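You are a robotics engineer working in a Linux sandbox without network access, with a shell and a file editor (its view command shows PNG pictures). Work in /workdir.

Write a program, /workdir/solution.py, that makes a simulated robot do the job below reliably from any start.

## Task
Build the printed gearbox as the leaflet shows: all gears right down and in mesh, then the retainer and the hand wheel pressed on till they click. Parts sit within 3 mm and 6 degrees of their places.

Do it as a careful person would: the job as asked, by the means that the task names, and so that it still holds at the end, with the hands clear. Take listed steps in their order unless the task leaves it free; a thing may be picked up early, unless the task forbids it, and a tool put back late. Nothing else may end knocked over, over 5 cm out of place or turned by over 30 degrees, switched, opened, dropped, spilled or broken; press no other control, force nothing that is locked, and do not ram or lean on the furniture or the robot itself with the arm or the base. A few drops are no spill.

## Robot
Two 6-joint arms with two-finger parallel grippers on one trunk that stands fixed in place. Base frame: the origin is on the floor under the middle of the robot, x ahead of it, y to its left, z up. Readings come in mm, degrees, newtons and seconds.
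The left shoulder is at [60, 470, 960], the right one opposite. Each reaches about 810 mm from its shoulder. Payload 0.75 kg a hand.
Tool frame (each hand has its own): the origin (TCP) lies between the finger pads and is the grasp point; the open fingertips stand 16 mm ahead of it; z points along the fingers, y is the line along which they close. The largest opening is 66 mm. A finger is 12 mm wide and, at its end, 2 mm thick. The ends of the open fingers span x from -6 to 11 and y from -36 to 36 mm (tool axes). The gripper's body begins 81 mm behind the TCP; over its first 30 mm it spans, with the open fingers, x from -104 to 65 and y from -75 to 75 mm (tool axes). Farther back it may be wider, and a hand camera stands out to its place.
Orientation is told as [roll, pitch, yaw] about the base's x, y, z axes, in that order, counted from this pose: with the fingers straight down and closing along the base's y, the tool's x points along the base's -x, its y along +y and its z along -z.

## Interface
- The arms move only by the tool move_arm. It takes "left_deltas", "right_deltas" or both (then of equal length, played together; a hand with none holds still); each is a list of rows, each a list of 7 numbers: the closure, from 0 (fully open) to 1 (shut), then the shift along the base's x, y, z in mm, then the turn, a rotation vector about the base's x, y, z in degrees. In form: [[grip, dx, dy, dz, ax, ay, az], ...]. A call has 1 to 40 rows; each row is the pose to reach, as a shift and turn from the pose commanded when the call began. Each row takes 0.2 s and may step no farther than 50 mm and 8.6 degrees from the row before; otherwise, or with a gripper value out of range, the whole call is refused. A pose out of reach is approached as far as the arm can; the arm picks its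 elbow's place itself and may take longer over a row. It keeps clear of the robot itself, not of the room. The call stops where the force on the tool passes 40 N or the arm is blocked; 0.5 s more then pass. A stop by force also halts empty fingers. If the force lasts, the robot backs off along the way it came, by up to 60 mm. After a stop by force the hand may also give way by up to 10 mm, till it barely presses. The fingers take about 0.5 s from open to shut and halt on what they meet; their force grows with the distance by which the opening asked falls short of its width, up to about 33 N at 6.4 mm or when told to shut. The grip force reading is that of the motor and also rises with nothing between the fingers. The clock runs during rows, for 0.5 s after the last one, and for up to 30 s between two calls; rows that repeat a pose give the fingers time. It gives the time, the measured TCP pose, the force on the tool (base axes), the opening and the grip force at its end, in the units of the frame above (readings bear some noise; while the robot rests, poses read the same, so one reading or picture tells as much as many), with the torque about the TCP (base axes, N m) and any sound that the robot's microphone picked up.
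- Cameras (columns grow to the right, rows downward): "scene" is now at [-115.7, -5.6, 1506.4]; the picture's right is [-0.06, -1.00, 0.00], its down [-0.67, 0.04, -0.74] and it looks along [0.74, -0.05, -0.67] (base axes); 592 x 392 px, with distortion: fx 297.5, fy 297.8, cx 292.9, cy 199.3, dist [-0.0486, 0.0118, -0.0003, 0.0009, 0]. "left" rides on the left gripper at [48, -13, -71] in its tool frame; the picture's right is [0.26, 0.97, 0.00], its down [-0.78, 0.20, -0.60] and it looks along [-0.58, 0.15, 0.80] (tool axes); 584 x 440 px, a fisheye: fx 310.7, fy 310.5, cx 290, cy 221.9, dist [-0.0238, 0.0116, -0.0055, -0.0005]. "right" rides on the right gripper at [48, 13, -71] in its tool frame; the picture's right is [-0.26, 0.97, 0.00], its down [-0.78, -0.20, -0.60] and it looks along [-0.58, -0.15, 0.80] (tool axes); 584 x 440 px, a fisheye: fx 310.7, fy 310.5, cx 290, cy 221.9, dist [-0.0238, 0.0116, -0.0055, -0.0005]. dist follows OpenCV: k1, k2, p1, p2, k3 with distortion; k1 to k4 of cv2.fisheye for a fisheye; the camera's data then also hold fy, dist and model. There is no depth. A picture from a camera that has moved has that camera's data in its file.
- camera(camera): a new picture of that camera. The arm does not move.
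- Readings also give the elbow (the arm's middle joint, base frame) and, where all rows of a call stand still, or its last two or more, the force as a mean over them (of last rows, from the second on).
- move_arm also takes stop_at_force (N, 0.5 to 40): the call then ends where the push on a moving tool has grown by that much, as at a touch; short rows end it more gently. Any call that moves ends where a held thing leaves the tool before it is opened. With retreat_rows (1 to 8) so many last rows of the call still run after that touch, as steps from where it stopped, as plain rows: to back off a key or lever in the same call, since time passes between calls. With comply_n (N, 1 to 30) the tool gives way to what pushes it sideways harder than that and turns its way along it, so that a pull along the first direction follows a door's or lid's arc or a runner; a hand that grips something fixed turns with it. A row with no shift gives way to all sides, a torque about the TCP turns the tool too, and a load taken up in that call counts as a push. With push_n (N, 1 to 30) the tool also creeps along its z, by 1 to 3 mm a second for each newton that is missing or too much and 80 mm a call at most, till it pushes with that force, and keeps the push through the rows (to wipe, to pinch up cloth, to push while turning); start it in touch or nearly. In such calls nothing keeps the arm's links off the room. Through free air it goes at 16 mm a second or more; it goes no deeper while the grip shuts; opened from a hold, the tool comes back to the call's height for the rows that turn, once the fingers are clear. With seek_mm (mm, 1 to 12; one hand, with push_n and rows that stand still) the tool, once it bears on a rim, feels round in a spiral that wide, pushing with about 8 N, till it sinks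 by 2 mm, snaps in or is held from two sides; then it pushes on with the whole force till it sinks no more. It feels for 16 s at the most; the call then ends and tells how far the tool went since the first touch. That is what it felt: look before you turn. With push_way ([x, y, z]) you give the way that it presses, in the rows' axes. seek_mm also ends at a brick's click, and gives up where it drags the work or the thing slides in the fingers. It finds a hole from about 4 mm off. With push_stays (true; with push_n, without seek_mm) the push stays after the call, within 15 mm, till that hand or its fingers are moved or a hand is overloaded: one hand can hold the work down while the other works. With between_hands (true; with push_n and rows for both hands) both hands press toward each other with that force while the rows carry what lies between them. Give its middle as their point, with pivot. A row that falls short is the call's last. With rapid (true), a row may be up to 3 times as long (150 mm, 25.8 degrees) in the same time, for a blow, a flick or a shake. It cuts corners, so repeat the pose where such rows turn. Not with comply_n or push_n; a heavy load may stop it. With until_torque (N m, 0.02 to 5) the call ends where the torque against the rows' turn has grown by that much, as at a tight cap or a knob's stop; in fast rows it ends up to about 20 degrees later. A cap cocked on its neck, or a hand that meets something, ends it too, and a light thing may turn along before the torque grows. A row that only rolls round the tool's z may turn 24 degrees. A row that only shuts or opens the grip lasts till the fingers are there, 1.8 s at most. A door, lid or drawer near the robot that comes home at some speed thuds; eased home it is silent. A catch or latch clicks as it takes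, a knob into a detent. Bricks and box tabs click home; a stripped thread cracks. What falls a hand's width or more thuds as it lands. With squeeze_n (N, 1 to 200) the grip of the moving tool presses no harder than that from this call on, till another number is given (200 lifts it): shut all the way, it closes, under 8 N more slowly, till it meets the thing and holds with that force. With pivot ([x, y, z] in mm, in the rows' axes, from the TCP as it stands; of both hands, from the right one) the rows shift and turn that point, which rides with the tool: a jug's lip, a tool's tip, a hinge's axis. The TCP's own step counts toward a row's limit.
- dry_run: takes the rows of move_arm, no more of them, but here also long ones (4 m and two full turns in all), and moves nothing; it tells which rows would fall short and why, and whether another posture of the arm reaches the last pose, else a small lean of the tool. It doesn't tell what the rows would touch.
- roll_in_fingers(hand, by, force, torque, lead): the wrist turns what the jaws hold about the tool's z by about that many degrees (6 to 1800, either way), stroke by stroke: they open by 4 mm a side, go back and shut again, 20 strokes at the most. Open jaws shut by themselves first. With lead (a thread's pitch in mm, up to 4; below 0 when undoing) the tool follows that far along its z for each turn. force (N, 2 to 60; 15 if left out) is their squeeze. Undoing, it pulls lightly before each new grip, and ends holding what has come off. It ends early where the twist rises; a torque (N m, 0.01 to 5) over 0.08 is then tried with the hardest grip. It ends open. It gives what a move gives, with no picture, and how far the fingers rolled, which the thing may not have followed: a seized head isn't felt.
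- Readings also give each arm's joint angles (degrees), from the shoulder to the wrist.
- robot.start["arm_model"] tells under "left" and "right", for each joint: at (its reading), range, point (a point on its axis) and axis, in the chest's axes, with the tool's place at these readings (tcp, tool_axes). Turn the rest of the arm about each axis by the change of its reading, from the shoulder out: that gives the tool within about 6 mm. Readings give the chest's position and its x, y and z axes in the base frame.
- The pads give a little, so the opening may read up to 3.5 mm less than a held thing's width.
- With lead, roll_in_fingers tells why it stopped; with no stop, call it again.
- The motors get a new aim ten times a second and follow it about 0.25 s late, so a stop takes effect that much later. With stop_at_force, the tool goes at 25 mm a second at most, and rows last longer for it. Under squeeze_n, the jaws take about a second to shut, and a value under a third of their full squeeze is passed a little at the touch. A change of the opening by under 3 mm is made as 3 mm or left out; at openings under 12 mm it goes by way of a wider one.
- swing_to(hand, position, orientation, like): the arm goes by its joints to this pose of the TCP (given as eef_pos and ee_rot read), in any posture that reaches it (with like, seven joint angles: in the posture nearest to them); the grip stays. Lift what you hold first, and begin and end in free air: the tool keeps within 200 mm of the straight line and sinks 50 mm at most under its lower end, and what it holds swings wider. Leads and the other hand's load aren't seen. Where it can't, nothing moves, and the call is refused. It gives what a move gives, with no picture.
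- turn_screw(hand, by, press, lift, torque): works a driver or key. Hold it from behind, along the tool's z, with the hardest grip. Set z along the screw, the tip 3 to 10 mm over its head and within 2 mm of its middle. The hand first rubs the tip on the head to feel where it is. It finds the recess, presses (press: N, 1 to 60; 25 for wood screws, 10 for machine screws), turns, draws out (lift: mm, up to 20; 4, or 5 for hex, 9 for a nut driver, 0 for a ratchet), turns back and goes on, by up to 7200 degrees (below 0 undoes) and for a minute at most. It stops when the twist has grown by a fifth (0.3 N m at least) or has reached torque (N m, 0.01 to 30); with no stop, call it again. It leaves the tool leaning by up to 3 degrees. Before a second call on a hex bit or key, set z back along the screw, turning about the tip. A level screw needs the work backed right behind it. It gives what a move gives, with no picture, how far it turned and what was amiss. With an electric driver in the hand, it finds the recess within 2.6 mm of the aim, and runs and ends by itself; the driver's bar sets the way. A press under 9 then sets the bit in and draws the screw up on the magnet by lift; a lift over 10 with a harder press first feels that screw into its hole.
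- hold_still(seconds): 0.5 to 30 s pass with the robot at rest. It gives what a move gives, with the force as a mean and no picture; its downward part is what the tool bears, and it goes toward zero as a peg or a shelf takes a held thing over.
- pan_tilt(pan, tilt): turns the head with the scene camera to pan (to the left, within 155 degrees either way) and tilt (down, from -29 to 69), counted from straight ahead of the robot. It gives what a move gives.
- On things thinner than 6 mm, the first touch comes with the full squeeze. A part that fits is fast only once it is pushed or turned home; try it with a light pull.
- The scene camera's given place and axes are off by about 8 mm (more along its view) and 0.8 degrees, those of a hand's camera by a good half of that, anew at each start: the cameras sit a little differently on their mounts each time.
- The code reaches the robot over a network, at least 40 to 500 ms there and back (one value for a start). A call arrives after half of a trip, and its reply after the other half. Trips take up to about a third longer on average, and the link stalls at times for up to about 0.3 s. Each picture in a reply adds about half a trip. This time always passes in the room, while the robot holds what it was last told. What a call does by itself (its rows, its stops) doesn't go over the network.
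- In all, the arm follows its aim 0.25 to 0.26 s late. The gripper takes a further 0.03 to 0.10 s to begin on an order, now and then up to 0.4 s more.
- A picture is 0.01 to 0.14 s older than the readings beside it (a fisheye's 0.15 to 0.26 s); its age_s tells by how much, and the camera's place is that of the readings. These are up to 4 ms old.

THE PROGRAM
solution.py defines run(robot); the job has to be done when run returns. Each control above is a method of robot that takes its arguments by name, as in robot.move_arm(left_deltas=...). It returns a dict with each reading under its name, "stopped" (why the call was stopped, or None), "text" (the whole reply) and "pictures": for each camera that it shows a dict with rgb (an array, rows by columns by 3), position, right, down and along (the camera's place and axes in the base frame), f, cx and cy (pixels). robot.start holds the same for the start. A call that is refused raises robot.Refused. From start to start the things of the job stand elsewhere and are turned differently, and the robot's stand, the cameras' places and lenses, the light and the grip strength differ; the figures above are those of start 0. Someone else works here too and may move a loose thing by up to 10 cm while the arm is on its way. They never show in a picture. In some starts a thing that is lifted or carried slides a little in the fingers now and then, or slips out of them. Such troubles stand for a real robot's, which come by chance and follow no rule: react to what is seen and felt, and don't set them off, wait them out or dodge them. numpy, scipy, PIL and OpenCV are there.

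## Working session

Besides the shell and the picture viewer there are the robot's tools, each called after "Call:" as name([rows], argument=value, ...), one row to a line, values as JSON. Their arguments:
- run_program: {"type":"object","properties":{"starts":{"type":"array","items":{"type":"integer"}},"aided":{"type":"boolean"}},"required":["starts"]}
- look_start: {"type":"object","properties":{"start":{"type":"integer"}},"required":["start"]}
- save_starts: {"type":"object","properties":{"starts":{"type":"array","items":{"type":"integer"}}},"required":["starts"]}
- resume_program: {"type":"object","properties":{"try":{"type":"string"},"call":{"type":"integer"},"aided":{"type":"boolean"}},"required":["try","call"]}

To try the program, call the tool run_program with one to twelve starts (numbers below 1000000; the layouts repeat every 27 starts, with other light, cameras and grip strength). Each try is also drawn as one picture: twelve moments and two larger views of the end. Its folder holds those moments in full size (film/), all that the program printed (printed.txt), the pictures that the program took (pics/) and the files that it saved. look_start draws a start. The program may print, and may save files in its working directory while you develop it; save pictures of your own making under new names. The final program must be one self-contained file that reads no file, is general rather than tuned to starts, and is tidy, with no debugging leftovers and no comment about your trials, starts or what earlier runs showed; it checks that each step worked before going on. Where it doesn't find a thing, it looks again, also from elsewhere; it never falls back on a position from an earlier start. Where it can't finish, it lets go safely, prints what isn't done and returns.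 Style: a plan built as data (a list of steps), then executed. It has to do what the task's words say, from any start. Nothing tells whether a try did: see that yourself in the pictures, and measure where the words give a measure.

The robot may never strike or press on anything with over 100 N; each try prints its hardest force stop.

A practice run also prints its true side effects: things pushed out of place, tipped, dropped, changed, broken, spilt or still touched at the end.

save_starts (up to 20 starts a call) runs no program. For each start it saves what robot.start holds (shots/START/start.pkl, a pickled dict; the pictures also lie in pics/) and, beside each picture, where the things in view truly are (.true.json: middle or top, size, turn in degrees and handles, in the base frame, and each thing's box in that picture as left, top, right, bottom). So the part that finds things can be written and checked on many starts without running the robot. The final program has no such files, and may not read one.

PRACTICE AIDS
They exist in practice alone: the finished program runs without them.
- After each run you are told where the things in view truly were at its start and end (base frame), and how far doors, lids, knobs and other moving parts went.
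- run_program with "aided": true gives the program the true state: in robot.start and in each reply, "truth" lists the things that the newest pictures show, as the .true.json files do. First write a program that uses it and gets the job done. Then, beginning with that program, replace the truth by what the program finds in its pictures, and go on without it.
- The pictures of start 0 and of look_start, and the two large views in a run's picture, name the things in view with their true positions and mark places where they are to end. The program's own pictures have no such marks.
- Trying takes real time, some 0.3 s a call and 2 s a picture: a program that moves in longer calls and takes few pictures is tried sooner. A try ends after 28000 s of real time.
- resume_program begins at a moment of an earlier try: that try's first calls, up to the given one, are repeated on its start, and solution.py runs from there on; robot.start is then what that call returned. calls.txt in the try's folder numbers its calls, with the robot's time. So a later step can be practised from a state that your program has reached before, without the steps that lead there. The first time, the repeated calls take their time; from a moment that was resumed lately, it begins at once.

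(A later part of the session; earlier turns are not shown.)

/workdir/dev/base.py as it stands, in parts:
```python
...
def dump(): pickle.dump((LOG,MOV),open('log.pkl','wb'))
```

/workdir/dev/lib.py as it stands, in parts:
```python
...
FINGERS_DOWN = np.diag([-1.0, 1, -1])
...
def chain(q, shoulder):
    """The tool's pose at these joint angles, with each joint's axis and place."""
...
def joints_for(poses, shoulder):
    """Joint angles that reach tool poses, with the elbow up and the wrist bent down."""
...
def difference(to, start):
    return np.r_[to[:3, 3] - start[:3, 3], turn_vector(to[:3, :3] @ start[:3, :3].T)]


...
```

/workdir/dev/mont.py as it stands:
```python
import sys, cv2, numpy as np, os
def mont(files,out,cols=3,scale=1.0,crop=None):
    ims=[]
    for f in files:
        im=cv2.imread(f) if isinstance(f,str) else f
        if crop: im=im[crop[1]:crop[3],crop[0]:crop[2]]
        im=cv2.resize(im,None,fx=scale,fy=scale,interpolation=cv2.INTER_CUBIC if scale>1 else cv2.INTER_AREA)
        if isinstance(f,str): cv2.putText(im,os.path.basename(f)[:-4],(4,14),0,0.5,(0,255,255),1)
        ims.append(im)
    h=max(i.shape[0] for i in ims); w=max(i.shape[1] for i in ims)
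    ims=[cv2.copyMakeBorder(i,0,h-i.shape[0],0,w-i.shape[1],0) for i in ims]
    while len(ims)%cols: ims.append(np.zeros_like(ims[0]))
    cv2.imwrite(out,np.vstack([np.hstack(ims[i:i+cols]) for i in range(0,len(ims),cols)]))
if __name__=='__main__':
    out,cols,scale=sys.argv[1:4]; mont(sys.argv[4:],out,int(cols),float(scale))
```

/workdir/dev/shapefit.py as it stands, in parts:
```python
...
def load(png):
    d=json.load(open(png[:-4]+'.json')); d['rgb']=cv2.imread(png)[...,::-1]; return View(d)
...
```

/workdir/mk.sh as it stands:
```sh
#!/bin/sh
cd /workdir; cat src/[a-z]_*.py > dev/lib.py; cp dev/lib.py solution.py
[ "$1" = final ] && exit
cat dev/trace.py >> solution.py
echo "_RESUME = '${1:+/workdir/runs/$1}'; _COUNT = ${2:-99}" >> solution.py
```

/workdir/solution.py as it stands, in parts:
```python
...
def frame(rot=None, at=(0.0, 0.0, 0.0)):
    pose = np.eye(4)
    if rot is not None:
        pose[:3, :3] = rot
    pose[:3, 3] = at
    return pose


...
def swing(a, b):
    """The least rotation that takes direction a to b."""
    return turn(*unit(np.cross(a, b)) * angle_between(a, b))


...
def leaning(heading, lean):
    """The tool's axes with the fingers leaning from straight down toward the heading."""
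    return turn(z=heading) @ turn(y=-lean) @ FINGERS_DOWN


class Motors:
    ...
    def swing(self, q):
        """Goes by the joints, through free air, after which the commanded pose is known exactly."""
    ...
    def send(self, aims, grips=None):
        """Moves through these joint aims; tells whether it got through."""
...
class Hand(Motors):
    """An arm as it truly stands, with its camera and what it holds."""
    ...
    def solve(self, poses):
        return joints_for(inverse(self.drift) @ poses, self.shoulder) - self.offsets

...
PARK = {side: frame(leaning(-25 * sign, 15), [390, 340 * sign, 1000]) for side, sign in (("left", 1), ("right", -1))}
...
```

```bash
cd /workdir/dev && python - <<'E'
from off import *
log=pickle.load(open('../runs/017_start3/log.pkl','rb'))
z=np.zeros(3)
for tag,a,q,F in log: print(f'{tag:8}',a-q,difference(chain(q,z)[0],chain(a,z)[0]))
E
```

```text
pre      [ 0.19 -0.72 -0.02 -0.54 -0.08  0.53] [-0.48 -2.12 -8.69 -0.49  0.78  0.02]
zero     [ 0.18 -0.76 -0.01 -0.53 -0.1   0.52] [-0.61 -2.04 -8.99 -0.52  0.81  0.03]
zero     [ 0.18 -0.77 -0.01 -0.53 -0.1   0.52] [-0.62 -2.06 -9.16 -0.52  0.82  0.03]
zero     [ 0.17 -0.78 -0.02 -0.54 -0.1   0.52] [-0.7  -2.04 -9.26 -0.53  0.83  0.03]
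zero     [ 0.16 -0.78 -0.03 -0.54 -0.1   0.52] [-0.85 -2.02 -9.45 -0.55  0.85  0.04]
zero     [ 0.16 -0.8  -0.03 -0.55 -0.11  0.52] [-0.91 -2.06 -9.65 -0.56  0.87  0.03]
zero     [ 0.16 -0.8  -0.04 -0.55 -0.12  0.51] [-0.98 -2.05 -9.75 -0.57  0.88  0.04]
s0.02x2  [ 0.18 -0.8  -0.03 -0.53 -0.09  0.53] [-0.74 -2.16 -9.65 -0.57  0.84  0.05]
s0.02x2  [ 0.2  -0.83  0.01 -0.5  -0.07  0.55] [-0.36 -2.23 -9.55 -0.56  0.79  0.05]
s0.02x2  [ 0.22 -0.79 -0.04 -0.48 -0.04  0.48] [-0.28 -2.51 -9.5  -0.54  0.8  -0.02]
s0.02x2  [ 0.24 -0.79 -0.06 -0.46 -0.03  0.49] [-0.16 -2.66 -9.51 -0.55  0.78 -0.01]
s0.02x2  [ 0.26 -0.78 -0.06 -0.43 -0.    0.54] [ 0.11 -2.88 -9.43 -0.58  0.73  0.02]
s0.02x2  [ 0.11 -0.79 -0.14 -0.23  0.04  0.23] [-0.98 -1.98 -9.82 -0.58  0.72  0.  ]
s0.02x2  [ 0.07 -0.76 -0.14 -0.19 -0.37  0.16] [ -1.82  -2.72 -10.27  -0.86   0.95  -0.09]
s0.02x2  [ 0.09 -0.74 -0.18 -0.17 -0.31  0.18] [ -1.65  -2.9  -10.18  -0.86   0.91  -0.08]
s0.02x2  [ 0.11 -0.73 -0.19 -0.15 -0.3   0.2 ] [ -1.45  -3.05 -10.01  -0.86   0.88  -0.07]
s0.02x2  [ 0.03 -0.73 -0.19  0.07 -0.28 -0.07] [-1.71 -2.62 -9.93 -0.87  0.8  -0.12]
s0.1x2   [ 0.14 -0.71 -0.24  0.16 -0.07 -0.06] [-0.58 -3.32 -9.63 -0.8   0.63 -0.15]
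s0.1x2   [ 0.11 -0.61 -0.61  0.27  0.2  -0.27] [ -1.35  -3.64 -10.42  -0.75   0.64  -0.19]
s0.1x2   [ 0.2  -0.53 -0.62  0.36  0.34 -0.27] [-0.28 -4.04 -9.26 -0.66  0.44 -0.21]
s0.1x2   [ 0.21 -0.56 -0.51 -0.01 -0.29 -0.16] [ -1.46  -4.97 -10.14  -0.89   0.99  -0.41]
s0.1x2   [ 0.12 -0.48 -0.44  0.15 -0.19 -0.19] [-1.36 -3.85 -8.6  -0.8   0.72 -0.27]
s0.1x2   [-0.02 -0.42 -0.49  0.55  0.12 -0.61] [-1.39 -2.53 -7.53 -0.63  0.38 -0.25]
s0.1x2   [ 0.09 -0.46 -0.45 -0.31 -0.01  0.52] [-2.05 -2.55 -8.22 -0.69  0.7   0.23]
s0.1x2   [ 0.18 -0.4  -0.41 -0.22  0.1   0.62] [-0.79 -2.95 -7.06 -0.65  0.47  0.28]
s0.1x2   [ 0.23 -0.6  -0.32 -0.04 -0.36  0.23] [-0.86 -4.8  -9.43 -1.02  0.83 -0.13]
s0.1x2   [ 0.12 -0.52 -0.29  0.16 -0.28 -0.18] [-1.05 -3.68 -8.12 -0.81  0.68 -0.27]
s0.1x8   [ 0.14 -0.47 -0.54  0.38  0.11 -0.38] [-0.72 -3.98 -8.38 -0.71  0.48 -0.28]
s0.1x8   [ 0.22 -0.42 -0.53 -0.23 -0.11  0.33] [-1.33 -4.35 -8.46 -0.77  0.8  -0.06]
s0.1x8   [ 0.2  -0.43 -0.55  0.05  0.21  0.12] [-0.59 -3.8  -7.96 -0.63  0.49 -0.04]
s0.1x8   [ 0.25 -0.54 -0.42 -0.22 -0.3   0.13] [-1.29 -4.85 -9.36 -0.84  0.97 -0.28]
s0.1x8   [ 0.13 -0.45 -0.43 -0.11 -0.18  0.13] [-1.66 -3.7  -8.15 -0.76  0.76 -0.1 ]
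s0.1x8   [ 0.18 -0.42 -0.42  0.16  0.1  -0.06] [-0.34 -3.57 -7.12 -0.61  0.43 -0.14]
s0.1x8   [ 0.11 -0.51 -0.37 -0.04 -0.31  0.03] [-1.84 -3.8  -8.56 -0.87  0.81 -0.16]
s0.1x8   [ 0.14 -0.45 -0.4   0.07 -0.11 -0.09] [-1.05 -3.71 -7.64 -0.7   0.62 -0.21]
ramp     [ 0.11 -0.4  -0.49  0.38  0.19 -0.26] [-0.59 -3.38 -7.12 -0.63  0.32 -0.15]
ramp     [ 0.14 -0.57 -0.41 -0.01 -0.3  -0.06] [-1.84 -4.36 -9.37 -0.92  0.88 -0.25]
ramp     [ 0.11 -0.47 -0.4   0.16 -0.12 -0.08] [-1.22 -3.71 -7.82 -0.79  0.58 -0.14]
ramp     [ 0.13 -0.48 -0.48 -0.1  -0.3  -0.05] [-2.11 -4.36 -8.84 -0.85  0.92 -0.28]
ramp     [ 0.14 -0.49 -0.46 -0.01 -0.22  0.04] [-1.74 -4.21 -8.59 -0.87  0.77 -0.14]
ramp     [ 0.07 -0.42 -0.41  0.28 -0.02 -0.28] [-1.16 -3.33 -7.2  -0.69  0.47 -0.2 ]
ramp     [ 0.08 -0.42 -0.5   0.09 -0.22 -0.27] [-2.08 -3.95 -8.03 -0.79  0.76 -0.32]
ramp     [ 0.07 -0.37 -0.5   0.18 -0.11 -0.27] [-1.7  -3.67 -7.24 -0.72  0.6  -0.25]
hold     [ 0.07 -0.4  -0.51  0.18 -0.1  -0.27] [-1.8  -3.68 -7.6  -0.74  0.62 -0.25]
hold     [ 0.05 -0.42 -0.5   0.19 -0.1  -0.28] [-1.92 -3.57 -7.77 -0.75  0.62 -0.23]
hold     [ 0.05 -0.44 -0.5   0.19 -0.09 -0.28] [-2.01 -3.57 -8.04 -0.77  0.64 -0.23]
hold     [ 0.06 -0.44 -0.52  0.18 -0.12 -0.28] [-2.01 -3.83 -8.17 -0.8   0.67 -0.25]
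```

```bash
cd /workdir/dev && python - <<'E'
from off import *
log=pickle.load(open('../runs/017_start3/log.pkl','rb'))
z=np.array([60,-470,960.])
def d(q):
    P=chain(q,z)[0]; return np.r_[P[:3,3],Rotation.from_matrix(P[:3,:3]@FINGERS_DOWN).as_euler('xyz',degrees=True)]
a0,q0=log[6][1:3]
for tag,a,q,F in log[6:43]: print(f'{tag:8}',d(a)-d(a0),d(q)-d(q0),q-q0)
print(q0)
E
```

```text
zero     [0. 0. 0. 0. 0. 0.] [0. 0. 0. 0. 0. 0.] [0. 0. 0. 0. 0. 0.]
s0.02x2  [-0.26  0.09 -0.27  0.02  0.05 -0.02] [-0.01 -0.01 -0.18 -0.    0.01  0.  ] [-0.    0.02  0.    0.   -0.01  0.  ]
s0.02x2  [-0.52  0.18 -0.54  0.04  0.09 -0.04] [ 0.1   0.01 -0.34 -0.01  0.01  0.  ] [-0.01  0.05 -0.03 -0.   -0.01  0.  ]
s0.02x2  [-0.79  0.27 -0.82  0.06  0.14 -0.06] [-0.08 -0.18 -0.57  0.04  0.05 -0.1 ] [-0.01  0.03  0.03 -0.01 -0.01  0.1 ]
s0.02x2  [-1.05  0.37 -1.09  0.08  0.19 -0.08] [-0.23 -0.24 -0.86  0.03  0.09 -0.1 ] [-0.    0.04  0.06 -0.01 -0.01  0.1 ]
s0.02x2  [-1.31  0.46 -1.36  0.1   0.23 -0.1 ] [-0.22 -0.37 -1.05 -0.    0.11 -0.06] [-0.01  0.05  0.07 -0.02 -0.01  0.08]
s0.02x2  [-1.57  0.55 -1.63  0.12  0.28 -0.12] [-1.58  0.62 -1.7   0.01  0.15 -0.09] [ 0.17  0.07  0.16 -0.19 -0.03  0.4 ]
s0.02x2  [-1.84  0.64 -1.9   0.14  0.33 -0.14] [-2.68 -0.03 -2.43 -0.13  0.53 -0.11] [ 0.23  0.06  0.17 -0.22  0.39  0.49]
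s0.02x2  [-2.1   0.73 -2.17  0.16  0.37 -0.16] [-2.77 -0.12 -2.61 -0.13  0.54 -0.11] [ 0.23  0.05  0.22 -0.22  0.36  0.5 ]
s0.02x2  [-2.36  0.82 -2.45  0.18  0.42 -0.18] [-2.83 -0.18 -2.71 -0.14  0.56 -0.11] [ 0.23  0.05  0.24 -0.22  0.36  0.5 ]
s0.02x2  [-2.63  0.91 -2.72  0.2   0.46 -0.2 ] [-3.35  0.34 -2.9  -0.17  0.54 -0.15] [ 0.33  0.07  0.25 -0.42  0.36  0.78]
s0.1x2   [-3.94  1.36 -4.07  0.3   0.7  -0.29] [-3.54  0.09 -3.96 -0.11  0.59 -0.25] [ 0.32  0.12  0.35 -0.41  0.26  0.88]
s0.1x2   [-5.27  1.8  -5.42  0.39  0.93 -0.39] [-5.63  0.21 -6.1   0.05  0.8  -0.43] [ 0.45  0.09  0.77 -0.41  0.08  1.19]
s0.1x2   [-6.59  2.24 -6.77  0.48  1.16 -0.48] [-5.89  0.25 -6.29  0.12  0.82 -0.53] [ 0.46  0.08  0.83 -0.41  0.05  1.29]
s0.1x2   [-7.92  2.67 -8.12  0.57  1.4  -0.58] [-8.39 -0.25 -8.51  0.28  1.64 -0.87] [0.55 0.17 0.77 0.07 0.78 1.27]
s0.1x2   [-9.25  3.1  -9.46  0.66  1.63 -0.67] [-9.63  1.3  -8.31  0.31  1.6  -0.78] [0.74 0.17 0.75 0.01 0.77 1.41]
s0.1x2   [-10.58   3.52 -10.8    0.75   1.86  -0.76] [-10.99   3.04  -8.58   0.38   1.45  -0.85] [ 0.98  0.18  0.85 -0.3   0.57  1.92]
s0.1x2   [-11.92   3.94 -12.14   0.84   2.1   -0.85] [-12.98   3.44 -10.61   0.59   2.    -0.53] [0.97 0.28 0.86 0.67 0.79 0.89]
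s0.1x2   [-13.26   4.35 -13.47   0.92   2.33  -0.94] [-13.07   3.45 -10.79   0.59   2.01  -0.52] [0.98 0.3  0.87 0.67 0.79 0.89]
s0.1x2   [-14.61   4.76 -14.8    1.01   2.57  -1.03] [-14.48   2.01 -14.49   0.49   2.73  -0.93] [1.02 0.57 0.83 0.59 1.35 1.39]
s0.1x2   [-15.95   5.16 -16.13   1.09   2.8   -1.12] [-16.02   3.54 -14.51   0.7    2.74  -1.22] [1.24 0.56 0.85 0.5  1.36 1.89]
s0.1x8   [-17.3    5.56 -17.46   1.17   3.04  -1.21] [-17.03   3.63 -16.09   0.78   2.75  -1.32] [1.31 0.57 1.15 0.37 1.07 2.19]
s0.1x8   [-18.66   5.95 -18.78   1.25   3.27  -1.29] [-19.01   3.65 -17.5    0.96   3.29  -1.24] [1.33 0.6  1.19 1.08 1.4  1.58]
s0.1x8   [-20.01   6.34 -20.1    1.32   3.51  -1.38] [-19.62   4.6  -18.31   1.02   3.19  -1.3 ] [1.45 0.68 1.26 0.9  1.18 1.9 ]
s0.1x8   [-21.37   6.73 -21.42   1.4    3.74  -1.46] [-21.67   3.93 -21.03   1.13   3.95  -1.65] [1.51 0.86 1.18 1.28 1.79 1.98]
s0.1x8   [-22.73   7.1  -22.73   1.47   3.98  -1.55] [-23.41   5.46 -21.13   1.18   3.96  -1.54] [1.72 0.84 1.24 1.27 1.77 2.08]
s0.1x8   [-24.1    7.48 -24.04   1.54   4.22  -1.63] [-23.45   5.96 -21.41   1.23   3.83  -1.65] [1.78 0.88 1.28 1.09 1.58 2.38]
s0.1x8   [-25.46   7.85 -25.35   1.61   4.45  -1.71] [-26.33   6.1  -24.16   1.24   4.53  -1.73] [1.95 1.04 1.28 1.39 2.09 2.39]
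s0.1x8   [-26.84   8.21 -26.65   1.68   4.69  -1.79] [-26.9    6.55 -24.55   1.38   4.52  -1.89] [2.01 1.05 1.36 1.38 1.99 2.6 ]
ramp     [-28.21   8.57 -27.96   1.75   4.92  -1.87] [-27.81   7.24 -25.33   1.35   4.45  -1.86] [2.14 1.07 1.5  1.18 1.8  2.88]
ramp     [-29.58   8.92 -29.25   1.82   5.16  -1.95] [-30.45   6.62 -28.88   1.42   5.32  -2.05] [2.22 1.31 1.47 1.66 2.39 2.78]
ramp     [-30.96   9.27 -30.55   1.88   5.4   -2.03] [-31.2    7.61 -28.63   1.46   5.23  -2.01] [2.34 1.28 1.51 1.59 2.31 2.9 ]
ramp     [-32.35   9.62 -31.84   1.94   5.64  -2.11] [-33.47   7.31 -30.94   1.63   5.79  -2.28] [2.42 1.36 1.64 1.95 2.58 2.97]
ramp     [-33.73   9.95 -33.13   2.01   5.87  -2.19] [-34.49   7.8  -31.97   1.6    5.91  -2.17] [2.52 1.44 1.67 1.96 2.6  2.97]
ramp     [-35.12  10.29 -34.42   2.07   6.11  -2.26] [-35.3    9.01 -31.87   1.68   5.79  -2.32] [2.68 1.44 1.67 1.77 2.51 3.39]
ramp     [-36.51  10.62 -35.7    2.12   6.35  -2.34] [-37.6    8.72 -33.99   1.79   6.34  -2.54] [2.78 1.51 1.81 2.06 2.8  3.48]
ramp     [-37.9   10.94 -36.98   2.18   6.58  -2.41] [-38.61   9.33 -34.48   1.83   6.4   -2.55] [2.88 1.52 1.86 2.07 2.79 3.58]
[ 44.46  45.14  66.81 -14.08  35.3   24.02]
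```

```bash
cd /workdir && ./mk.sh final && cat >> solution.py <<'E'


def run(robot):
    import pickle
    h = Hand(robot, 'right'); l = Hand(robot, 'left'); l.swing(l.solve(PARK['left']))
    log = []
    def rec(tag): log.append((tag, h.aim.copy(), h.q.copy(), h.force.copy()))
    h.swing(h.solve(frame(leaning(30, 40), [555, -40, 900])))
    h.send([h.aim + [1, 2.5, 1, 1, 1, 1]] * 3); rec('pre')
    for j, size, n in ((5, 0.12, 14), (5, -0.12, 8), (0, 0.04, 16), (4, 0.1, 14)):
        for k in range(n):
            h.send([h.aim + size * np.eye(6)[j]] * 1); rec(f'j{j+1}')
    pickle.dump(log, open('log.pkl', 'wb'))
E
```

```text
(no output)
```

Call:
run_program(starts=[3], aided=true)

```text
start 3: the program ran to its end; ended at 47 s after 55 calls; force stops 0; side effects: none; picture: runs/018_start3/film.png
truly, at the start (base frame, mm): sun gear middle [437.0, 183.0, 779.0], turned 179.0 degrees; planet gear middle [405.0, -97.0, 752.0], turned 91.0 degrees; planet gear middle [472.0, -205.0, 762.0], turned -73.0 degrees; planet gear middle [628.0, -115.0, 762.0], turned -56.0 degrees; ring gear middle [606.0, 140.0, 757.0], turned -78.0 degrees; three-armed retainer middle [600.0, -206.0, 763.0], turned -70.0 degrees; hand wheel middle [503.0, 115.0, 759.0], turned 8.0 degrees; gearbox base middle [555.0, -10.0, 771.0], turned -90.0 degrees; gearbox kit board middle [550.0, -10.0, 745.0], turned -90.0 degrees; folded teal t-shirt middle [522.0, -450.0, 792.0], turned -90.0 degrees; teal t-shirt middle [565.0, 474.0, 779.0], its own corners (two of the hem, then the upper outer ends) [[560.0, 393.0, 746.0], [542.0, 469.0, 745.0], [663.0, 490.0, 745.0], [492.0, 413.0, 747.0]], the middle of its top edge [618.0, 564.0, 745.0], 17% lying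 open; folded teal t-shirt middle [533.0, -451.0, 771.0], turned -89.0 degrees; washing tub middle [575.0, 465.0, 770.0], turned 0.0 degrees; folded teal t-shirt middle [525.0, -447.0, 750.0], turned -91.0 degrees
truly, at the end (base frame, mm): sun gear middle [437.0, 183.0, 779.0], turned 179.0 degrees; planet gear middle [405.0, -97.0, 752.0], turned 91.0 degrees; planet gear middle [472.0, -205.0, 762.0], turned -73.0 degrees; planet gear middle [628.0, -115.0, 762.0], turned -56.0 degrees; ring gear middle [606.0, 140.0, 757.0], turned -78.0 degrees; three-armed retainer middle [600.0, -206.0, 763.0], turned -70.0 degrees; hand wheel middle [503.0, 115.0, 759.0], turned 8.0 degrees; gearbox base middle [555.0, -10.0, 771.0], turned -90.0 degrees; gearbox kit board middle [550.0, -10.0, 745.0], turned -90.0 degrees; gearbox leaflet middle [814.0, -5.0, 873.0], turned -92.0 degrees; teal t-shirt middle [565.0, 474.0, 779.0], its own corners (two of the hem, then the upper outer ends) [[560.0, 393.0, 746.0], [542.0, 469.0, 745.0], [663.0, 490.0, 745.0], [492.0, 413.0, 747.0]], the middle of its top edge [618.0, 564.0, 745.0], 17% lying open; washing tub middle [575.0, 465.0, 770.0], turned 0.0 degrees; folded teal t-shirt middle [522.0, -450.0, 792.0], turned -90.0 degrees; folded teal t-shirt middle [525.0, -447.0, 750.0], turned -91.0 degrees; folded teal t-shirt middle [533.0, -451.0, 771.0], turned -89.0 degrees
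```

```bash
cd /workdir/dev && python - <<'E'
from off import *
log=pickle.load(open('../runs/018_start3/log.pkl','rb'))
z=np.array([60,-470,960.])
def d(q):
    P=chain(q,z)[0]; return np.r_[P[:3,3],Rotation.from_matrix(P[:3,:3]@FINGERS_DOWN).as_euler('xyz',degrees=True)]
a0,q0=log[0][1:3]
for tag,a,q,F in log: print(tag,(a-a0)[[0,4,5]],q-q0,(d(a)-d(a0)).round(1))
print(d(a0))
E
```

```text
pre [0. 0. 0.] [0. 0. 0. 0. 0. 0.] [0. 0. 0. 0. 0. 0.]
j6 [0.   0.   0.12] [-0.    0.01  0.02  0.    0.    0.  ] [ 0.   0.   0.   0.1  0.  -0.1]
j6 [0.   0.   0.24] [-0.    0.02  0.02  0.   -0.    0.  ] [ 0.   0.   0.   0.2  0.  -0.3]
j6 [0.   0.   0.36] [-0.    0.03  0.02  0.    0.01  0.59] [ 0.   0.   0.   0.3  0.  -0.4]
j6 [0.   0.   0.48] [-0.02  0.02  0.04  0.    0.02  0.59] [ 0.   0.   0.   0.3  0.  -0.6]
j6 [0.  0.  0.6] [-0.02  0.03  0.05  0.    0.02  0.59] [ 0.   0.   0.   0.4  0.  -0.7]
j6 [0.   0.   0.72] [-0.02  0.04  0.05  0.    0.02  0.59] [ 0.   0.   0.   0.5  0.  -0.9]
j6 [0.   0.   0.84] [-0.02  0.04  0.07  0.    0.02  0.59] [ 0.   0.   0.   0.6  0.  -1. ]
j6 [0.   0.   0.96] [-0.01  0.05  0.12 -0.01  0.02  0.6 ] [ 0.   0.   0.   0.7  0.  -1.2]
j6 [0.   0.   1.08] [-0.01  0.06  0.14 -0.2   0.09  1.29] [ 0.   0.   0.   0.8  0.  -1.3]
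j6 [0.  0.  1.2] [-0.    0.07  0.15 -0.4   0.    1.38] [ 0.   0.   0.   0.9  0.  -1.5]
j6 [0.   0.   1.32] [-0.    0.08  0.15 -0.4  -0.    1.38] [ 0.   0.   0.   0.9  0.  -1.6]
j6 [0.   0.   1.44] [ 0.    0.09  0.16 -0.4  -0.    1.38] [ 0.   0.   0.   1.   0.  -1.8]
j6 [0.   0.   1.56] [-0.01  0.07  0.24 -0.31 -0.18  1.89] [ 0.   0.   0.   1.1  0.  -1.9]
j6 [0.   0.   1.68] [-0.    0.08  0.24 -0.28 -0.19  1.91] [ 0.   0.   0.   1.2  0.  -2.1]
j6 [0.   0.   1.56] [-0.01  0.08  0.28 -0.28 -0.18  1.91] [ 0.   0.   0.   1.1  0.  -1.9]
j6 [0.   0.   1.44] [-0.    0.09  0.28 -0.6  -0.16  2.2 ] [ 0.   0.   0.   1.   0.  -1.8]
j6 [0.   0.   1.32] [-0.01  0.05  0.57 -0.62 -0.47  2.18] [ 0.   0.   0.   0.9  0.  -1.6]
j6 [0.  0.  1.2] [ 0.    0.06  0.66 -0.7  -0.57  2.  ] [ 0.   0.   0.   0.9  0.  -1.5]
j6 [0.   0.   1.08] [ 0.    0.07  0.65 -0.7  -0.58  2.  ] [ 0.   0.   0.   0.8  0.  -1.3]
j6 [0.   0.   0.96] [-0.01  0.08  0.65 -0.63 -0.56  1.98] [ 0.   0.   0.   0.7  0.  -1.2]
j6 [0.   0.   0.84] [-0.01  0.06  0.71 -0.61 -0.7   1.48] [ 0.   0.   0.   0.6  0.  -1. ]
j6 [0.   0.   0.72] [-0.01  0.06  0.73 -0.6  -0.69  1.5 ] [ 0.   0.   0.   0.5  0.  -0.9]
j1 [0.04 0.   0.72] [-0.    0.06  0.73 -0.6  -0.69  1.5 ] [-0.3  0.3  0.   0.5  0.  -0.8]
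j1 [0.08 0.   0.72] [-0.01  0.07  0.74 -0.6  -0.69  1.5 ] [-0.6  0.7  0.   0.5  0.  -0.8]
j1 [0.12 0.   0.72] [-0.01  0.07  0.74 -0.6  -0.69  1.5 ] [-0.9  1.   0.   0.5  0.  -0.8]
j1 [0.16 0.   0.72] [-0.    0.07  0.75 -0.61 -0.69  1.48] [-1.2  1.3  0.   0.5  0.  -0.7]
j1 [0.2  0.   0.72] [ 0.01  0.09  0.76 -0.59 -0.67  1.2 ] [-1.5  1.7  0.   0.5  0.  -0.7]
j1 [0.24 0.   0.72] [ 0.02  0.03  0.94 -0.6  -0.78  1.18] [-1.8  2.   0.   0.5  0.  -0.6]
j1 [0.28 0.   0.72] [ 0.05  0.03  0.96 -0.6  -0.75  1.19] [-2.1  2.3  0.   0.5  0.  -0.6]
j1 [0.32 0.   0.72] [ 0.17  0.05  0.96 -0.61 -0.76  1.29] [-2.4  2.7  0.   0.5  0.  -0.6]
j1 [0.36 0.   0.72] [ 0.22  0.05  0.96 -0.62 -0.77  1.38] [-2.7  3.   0.   0.5  0.  -0.5]
j1 [0.4  0.   0.72] [ 0.26  0.06  0.96 -0.63 -0.76  1.37] [-3.   3.3  0.   0.5  0.  -0.5]
j1 [0.44 0.   0.72] [ 0.32  0.06  0.97 -0.71 -0.77  1.5 ] [-3.3  3.7  0.   0.5  0.  -0.4]
j1 [0.48 0.   0.72] [ 0.38  0.05  0.97 -0.8  -0.76  1.6 ] [-3.6  4.   0.   0.5  0.  -0.4]
j1 [0.52 0.   0.72] [ 0.4   0.06  0.97 -0.8  -0.76  1.61] [-3.9  4.3  0.   0.5  0.  -0.4]
j1 [0.56 0.   0.72] [ 0.49  0.05  0.95 -0.22 -0.38  0.87] [-4.2  4.7  0.   0.5  0.  -0.3]
j1 [0.6  0.   0.72] [ 0.48  0.05  0.94  0.08 -0.19  0.68] [-4.5  5.   0.   0.5  0.  -0.3]
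j1 [0.64 0.   0.72] [ 0.48  0.06  0.88  0.1  -0.15  0.7 ] [-4.9  5.3  0.   0.5  0.  -0.2]
j5 [0.64 0.1  0.72] [ 0.48  0.06  0.87  0.1  -0.15  0.7 ] [-5.   5.1 -0.2  0.5  0.1 -0.2]
j5 [0.64 0.2  0.72] [ 0.48  0.05  0.86  0.1  -0.18  0.7 ] [-5.2  4.8 -0.4  0.4  0.2 -0.2]
j5 [0.64 0.3  0.72] [ 0.48  0.05  0.86  0.1  -0.18  0.7 ] [-5.3  4.6 -0.6  0.4  0.3 -0.2]
j5 [0.64 0.4  0.72] [0.48 0.05 0.85 0.08 0.02 0.68] [-5.5  4.3 -0.7  0.3  0.4 -0.2]
j5 [0.64 0.5  0.72] [ 0.48  0.04  0.86 -0.1   0.03  0.89] [-5.6  4.1 -0.9  0.3  0.5 -0.2]
j5 [0.64 0.6  0.72] [ 0.48  0.05  0.85 -0.32  0.02  0.99] [-5.8  3.8 -1.1  0.3  0.6 -0.2]
j5 [0.64 0.7  0.72] [ 0.48  0.05  0.86 -0.32  0.02  0.98] [-5.9  3.5 -1.3  0.2  0.6 -0.2]
j5 [0.64 0.8  0.72] [ 0.48  0.05  0.87 -0.32  0.03  0.99] [-6.1  3.3 -1.5  0.2  0.7 -0.2]
j5 [0.64 0.9  0.72] [ 0.5   0.06  0.95 -0.4   0.01  1.08] [-6.2  3.  -1.6  0.1  0.8 -0.2]
j5 [0.64 1.   0.72] [ 0.48  0.04  1.12 -0.51 -0.    1.18] [-6.4  2.8 -1.8  0.1  0.9 -0.2]
j5 [0.64 1.1  0.72] [ 0.56  0.04  1.13 -0.71  0.02  1.39] [-6.5  2.5 -2.   0.   1.  -0.2]
j5 [0.64 1.2  0.72] [ 0.59  0.04  1.12 -0.41  0.4   1.28] [-6.7  2.3 -2.2 -0.   1.1 -0.2]
j5 [0.64 1.3  0.72] [ 0.6   0.04  1.13 -0.4   0.4   1.28] [-6.8  2.  -2.4 -0.1  1.2 -0.2]
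j5 [0.64 1.4  0.72] [ 0.59  0.04  1.14 -0.52  0.42  1.38] [-7.   1.7 -2.5 -0.1  1.3 -0.2]
[539.04 -38.15 862.19   0.42 -35.46  29.38]
```

```bash
cd /workdir/dev && cat > t44.py <<'E'
from off import *
D=[]
for run in ('016_start3','016_start28'):
  log=pickle.load(open(f'../runs/{run}/log.pkl','rb'))
  for side in ('left','right'):
    R=[r for r in log if r[0]==side]
    for i in range(2,len(R)-1):
        s,tag,aim,q,F,T,sh=R[i]
        if tag!='tiny': D.append((aim,q,np.sign(aim-R[i-1][2]),sh))
A=np.array([chain(a,sh)[0] for a,q,w,sh in D]); AQ=np.array([d[0] for d in D]); Q=np.array([d[1] for d in D]); W=np.array([d[2] for d in D]); SH=np.array([d[3] for d in D])
res=Q-AQ
for j in range(6):
    X=np.c_[np.ones(len(W)),W[:,j]]; res[:,j]-=X@np.linalg.lstsq(X,res[:,j],rcond=None)[0]
def test(name,f):
    P=A.copy(); P[:,:3,:3]=f(A[:,:3,:3])
    dq=joints_for(P,SH)-AQ
    return name,np.array([np.corrcoef(dq[:,j],res[:,j])[0,1] for j in (0,3,4,5)])
out=[]
r=lambda v,s:np.round(v/s)*s
import itertools
posts={f'{i}':M for i,M in enumerate(Rotation.create_group('O').as_matrix())}
for pn,M in posts.items():
  for s in (0.004,0.005,np.radians(.5),0.01,np.radians(1),0.02):
    out.append(test(f'rotvec {pn} {s:.4f}',lambda R:Rotation.from_rotvec(r(Rotation.from_matrix(R@M).as_rotvec(),s)).as_matrix()@M.T))
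    out.append(test(f'euler {pn} {s:.4f}',lambda R:Rotation.from_euler('xyz',r(Rotation.from_matrix(R@M).as_euler('xyz'),s)).as_matrix()@M.T))
    out.append(test(f'quat {pn} {s:.4f}',lambda R:Rotation.from_quat(r(Rotation.from_matrix(R@M).as_quat(),s)).as_matrix()@M.T))
for s in (0.005,0.01,0.02): out.append(test(f'mat {s}',lambda R:Rotation.from_matrix(r(R,s)).as_matrix()))
out.sort(key=lambda o:-np.nan_to_num(o[1]).mean())
for o in out[:5]: print(o)
for s in (1,2,2.5,3):
    P=A.copy(); P[:,:3,3]=r(P[:,:3,3],s); dq=joints_for(P,SH)-AQ; print(s,np.array([np.corrcoef(dq[:,j],res[:,j])[0,1] for j in range(6)]))
print(len(D))
E
python t44.py 2>&1 | grep -v Warn | tail -12
```

```text
('rotvec 15 0.0200', array([0.15, 0.24, 0.08, 0.19]))
('rotvec 0 0.0087', array([-0.06,  0.35,  0.09,  0.27]))
('euler 15 0.0040', array([0.14, 0.25, 0.04, 0.19]))
('rotvec 3 0.0050', array([ 0.14,  0.25, -0.02,  0.24]))
('rotvec 17 0.0040', array([0.1 , 0.29, 0.04, 0.16]))
1 [-0.08 -0.03  0.01 -0.2   0.07 -0.09]
2 [-0.01  0.05 -0.03  0.01 -0.03 -0.03]
2.5 [-0.02 -0.03 -0.14  0.1  -0.15 -0.02]
3 [-0.03 -0.2  -0.17 -0.18 -0.08 -0.13]
216
```

```bash
cd /workdir/dev && cat >> t44.py <<'E'
print(posts['0'].round())
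M=posts['0']
for s in np.radians([.25,.45,.49,.5,.51,.55,1]): print(test(f'{np.degrees(s):.2f}',lambda R:Rotation.from_rotvec(r(Rotation.from_matrix(R@M).as_rotvec(),s)).as_matrix()@M.T))
# periodogram of the orientation residual against each rotvec component
E=np.array([difference(chain(a+d,sh)[0],chain(a,sh)[0]) for a,d,sh in zip(AQ,res,SH)])
seg=np.repeat(np.arange(4),54)
for name,V in (('rotvecD',Rotation.from_matrix(A[:,:3,:3]@FINGERS_DOWN).as_rotvec(degrees=True)),('euler',Rotation.from_matrix(A[:,:3,:3]@FINGERS_DOWN).as_euler('xyz',degrees=True)),('pos',A[:,:3,3])):
  for c in range(3):
    e=E[:,c+(0 if name=='pos' else 3)]; e=e-e.mean()
    per=np.exp(np.linspace(np.log(.2),np.log(1.5),30000))*(4 if name=='pos' else 1)
    pw=sum(np.abs(np.exp(2j*np.pi*V[seg==k,c][None]/per[:,None])@e[seg==k])**2 for k in range(4))/(e**2).sum()
    print(name,c,per[pw.argmax()].round(4),pw.max().round(1))
E
python t44.py 2>&1 | grep -v Warn | tail -19
```

```text
[[ 1.  0.  0.]
 [ 0. -1.  0.]
 [ 0.  0. -1.]]
('0.25', array([-0.  , -0.17,  0.08, -0.02]))
('0.45', array([-0.07,  0.03, -0.06,  0.03]))
('0.49', array([ 0.07,  0.17,  0.08, -0.02]))
('0.50', array([-0.06,  0.35,  0.09,  0.27]))
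('0.51', array([-0.09, -0.06,  0.09, -0.08]))
('0.55', array([ 0.08, -0.02, -0.07, -0.02]))
('1.00', array([ 0.04,  0.12, -0.02,  0.  ]))
rotvecD 0 0.3676 4.4
rotvecD 1 0.5631 3.7
rotvecD 2 0.675 3.6
euler 0 0.2141 2.7
euler 1 0.2217 3.9
euler 2 0.4438 2.9
pos 0 1.0689 3.2
pos 1 1.0621 3.3
pos 2 2.3253 5.6
```

```bash
cd /workdir; ls; wc -l src/*.py; cat mk.sh; ls runs | tail -5
```

```text
dev
mk.sh
pics
runs
shots
solution.py
src
start0
v
   83 src/a_geom.py
  110 src/b_shape.py
   60 src/c_kit.py
  158 src/d_view.py
  116 src/e_find.py
  289 src/f_arm.py
  299 src/g_bench.py
  356 src/h_job.py
 1471 total
#!/bin/sh
cd /workdir; cat src/[a-z]_*.py > dev/lib.py; cp dev/lib.py solution.py
[ "$1" = final ] && exit
cat dev/trace.py >> solution.py
echo "_RESUME = '${1:+/workdir/runs/$1}'; _COUNT = ${2:-99}" >> solution.py
015_start3
016_start28
016_start3
017_start3
018_start3
```

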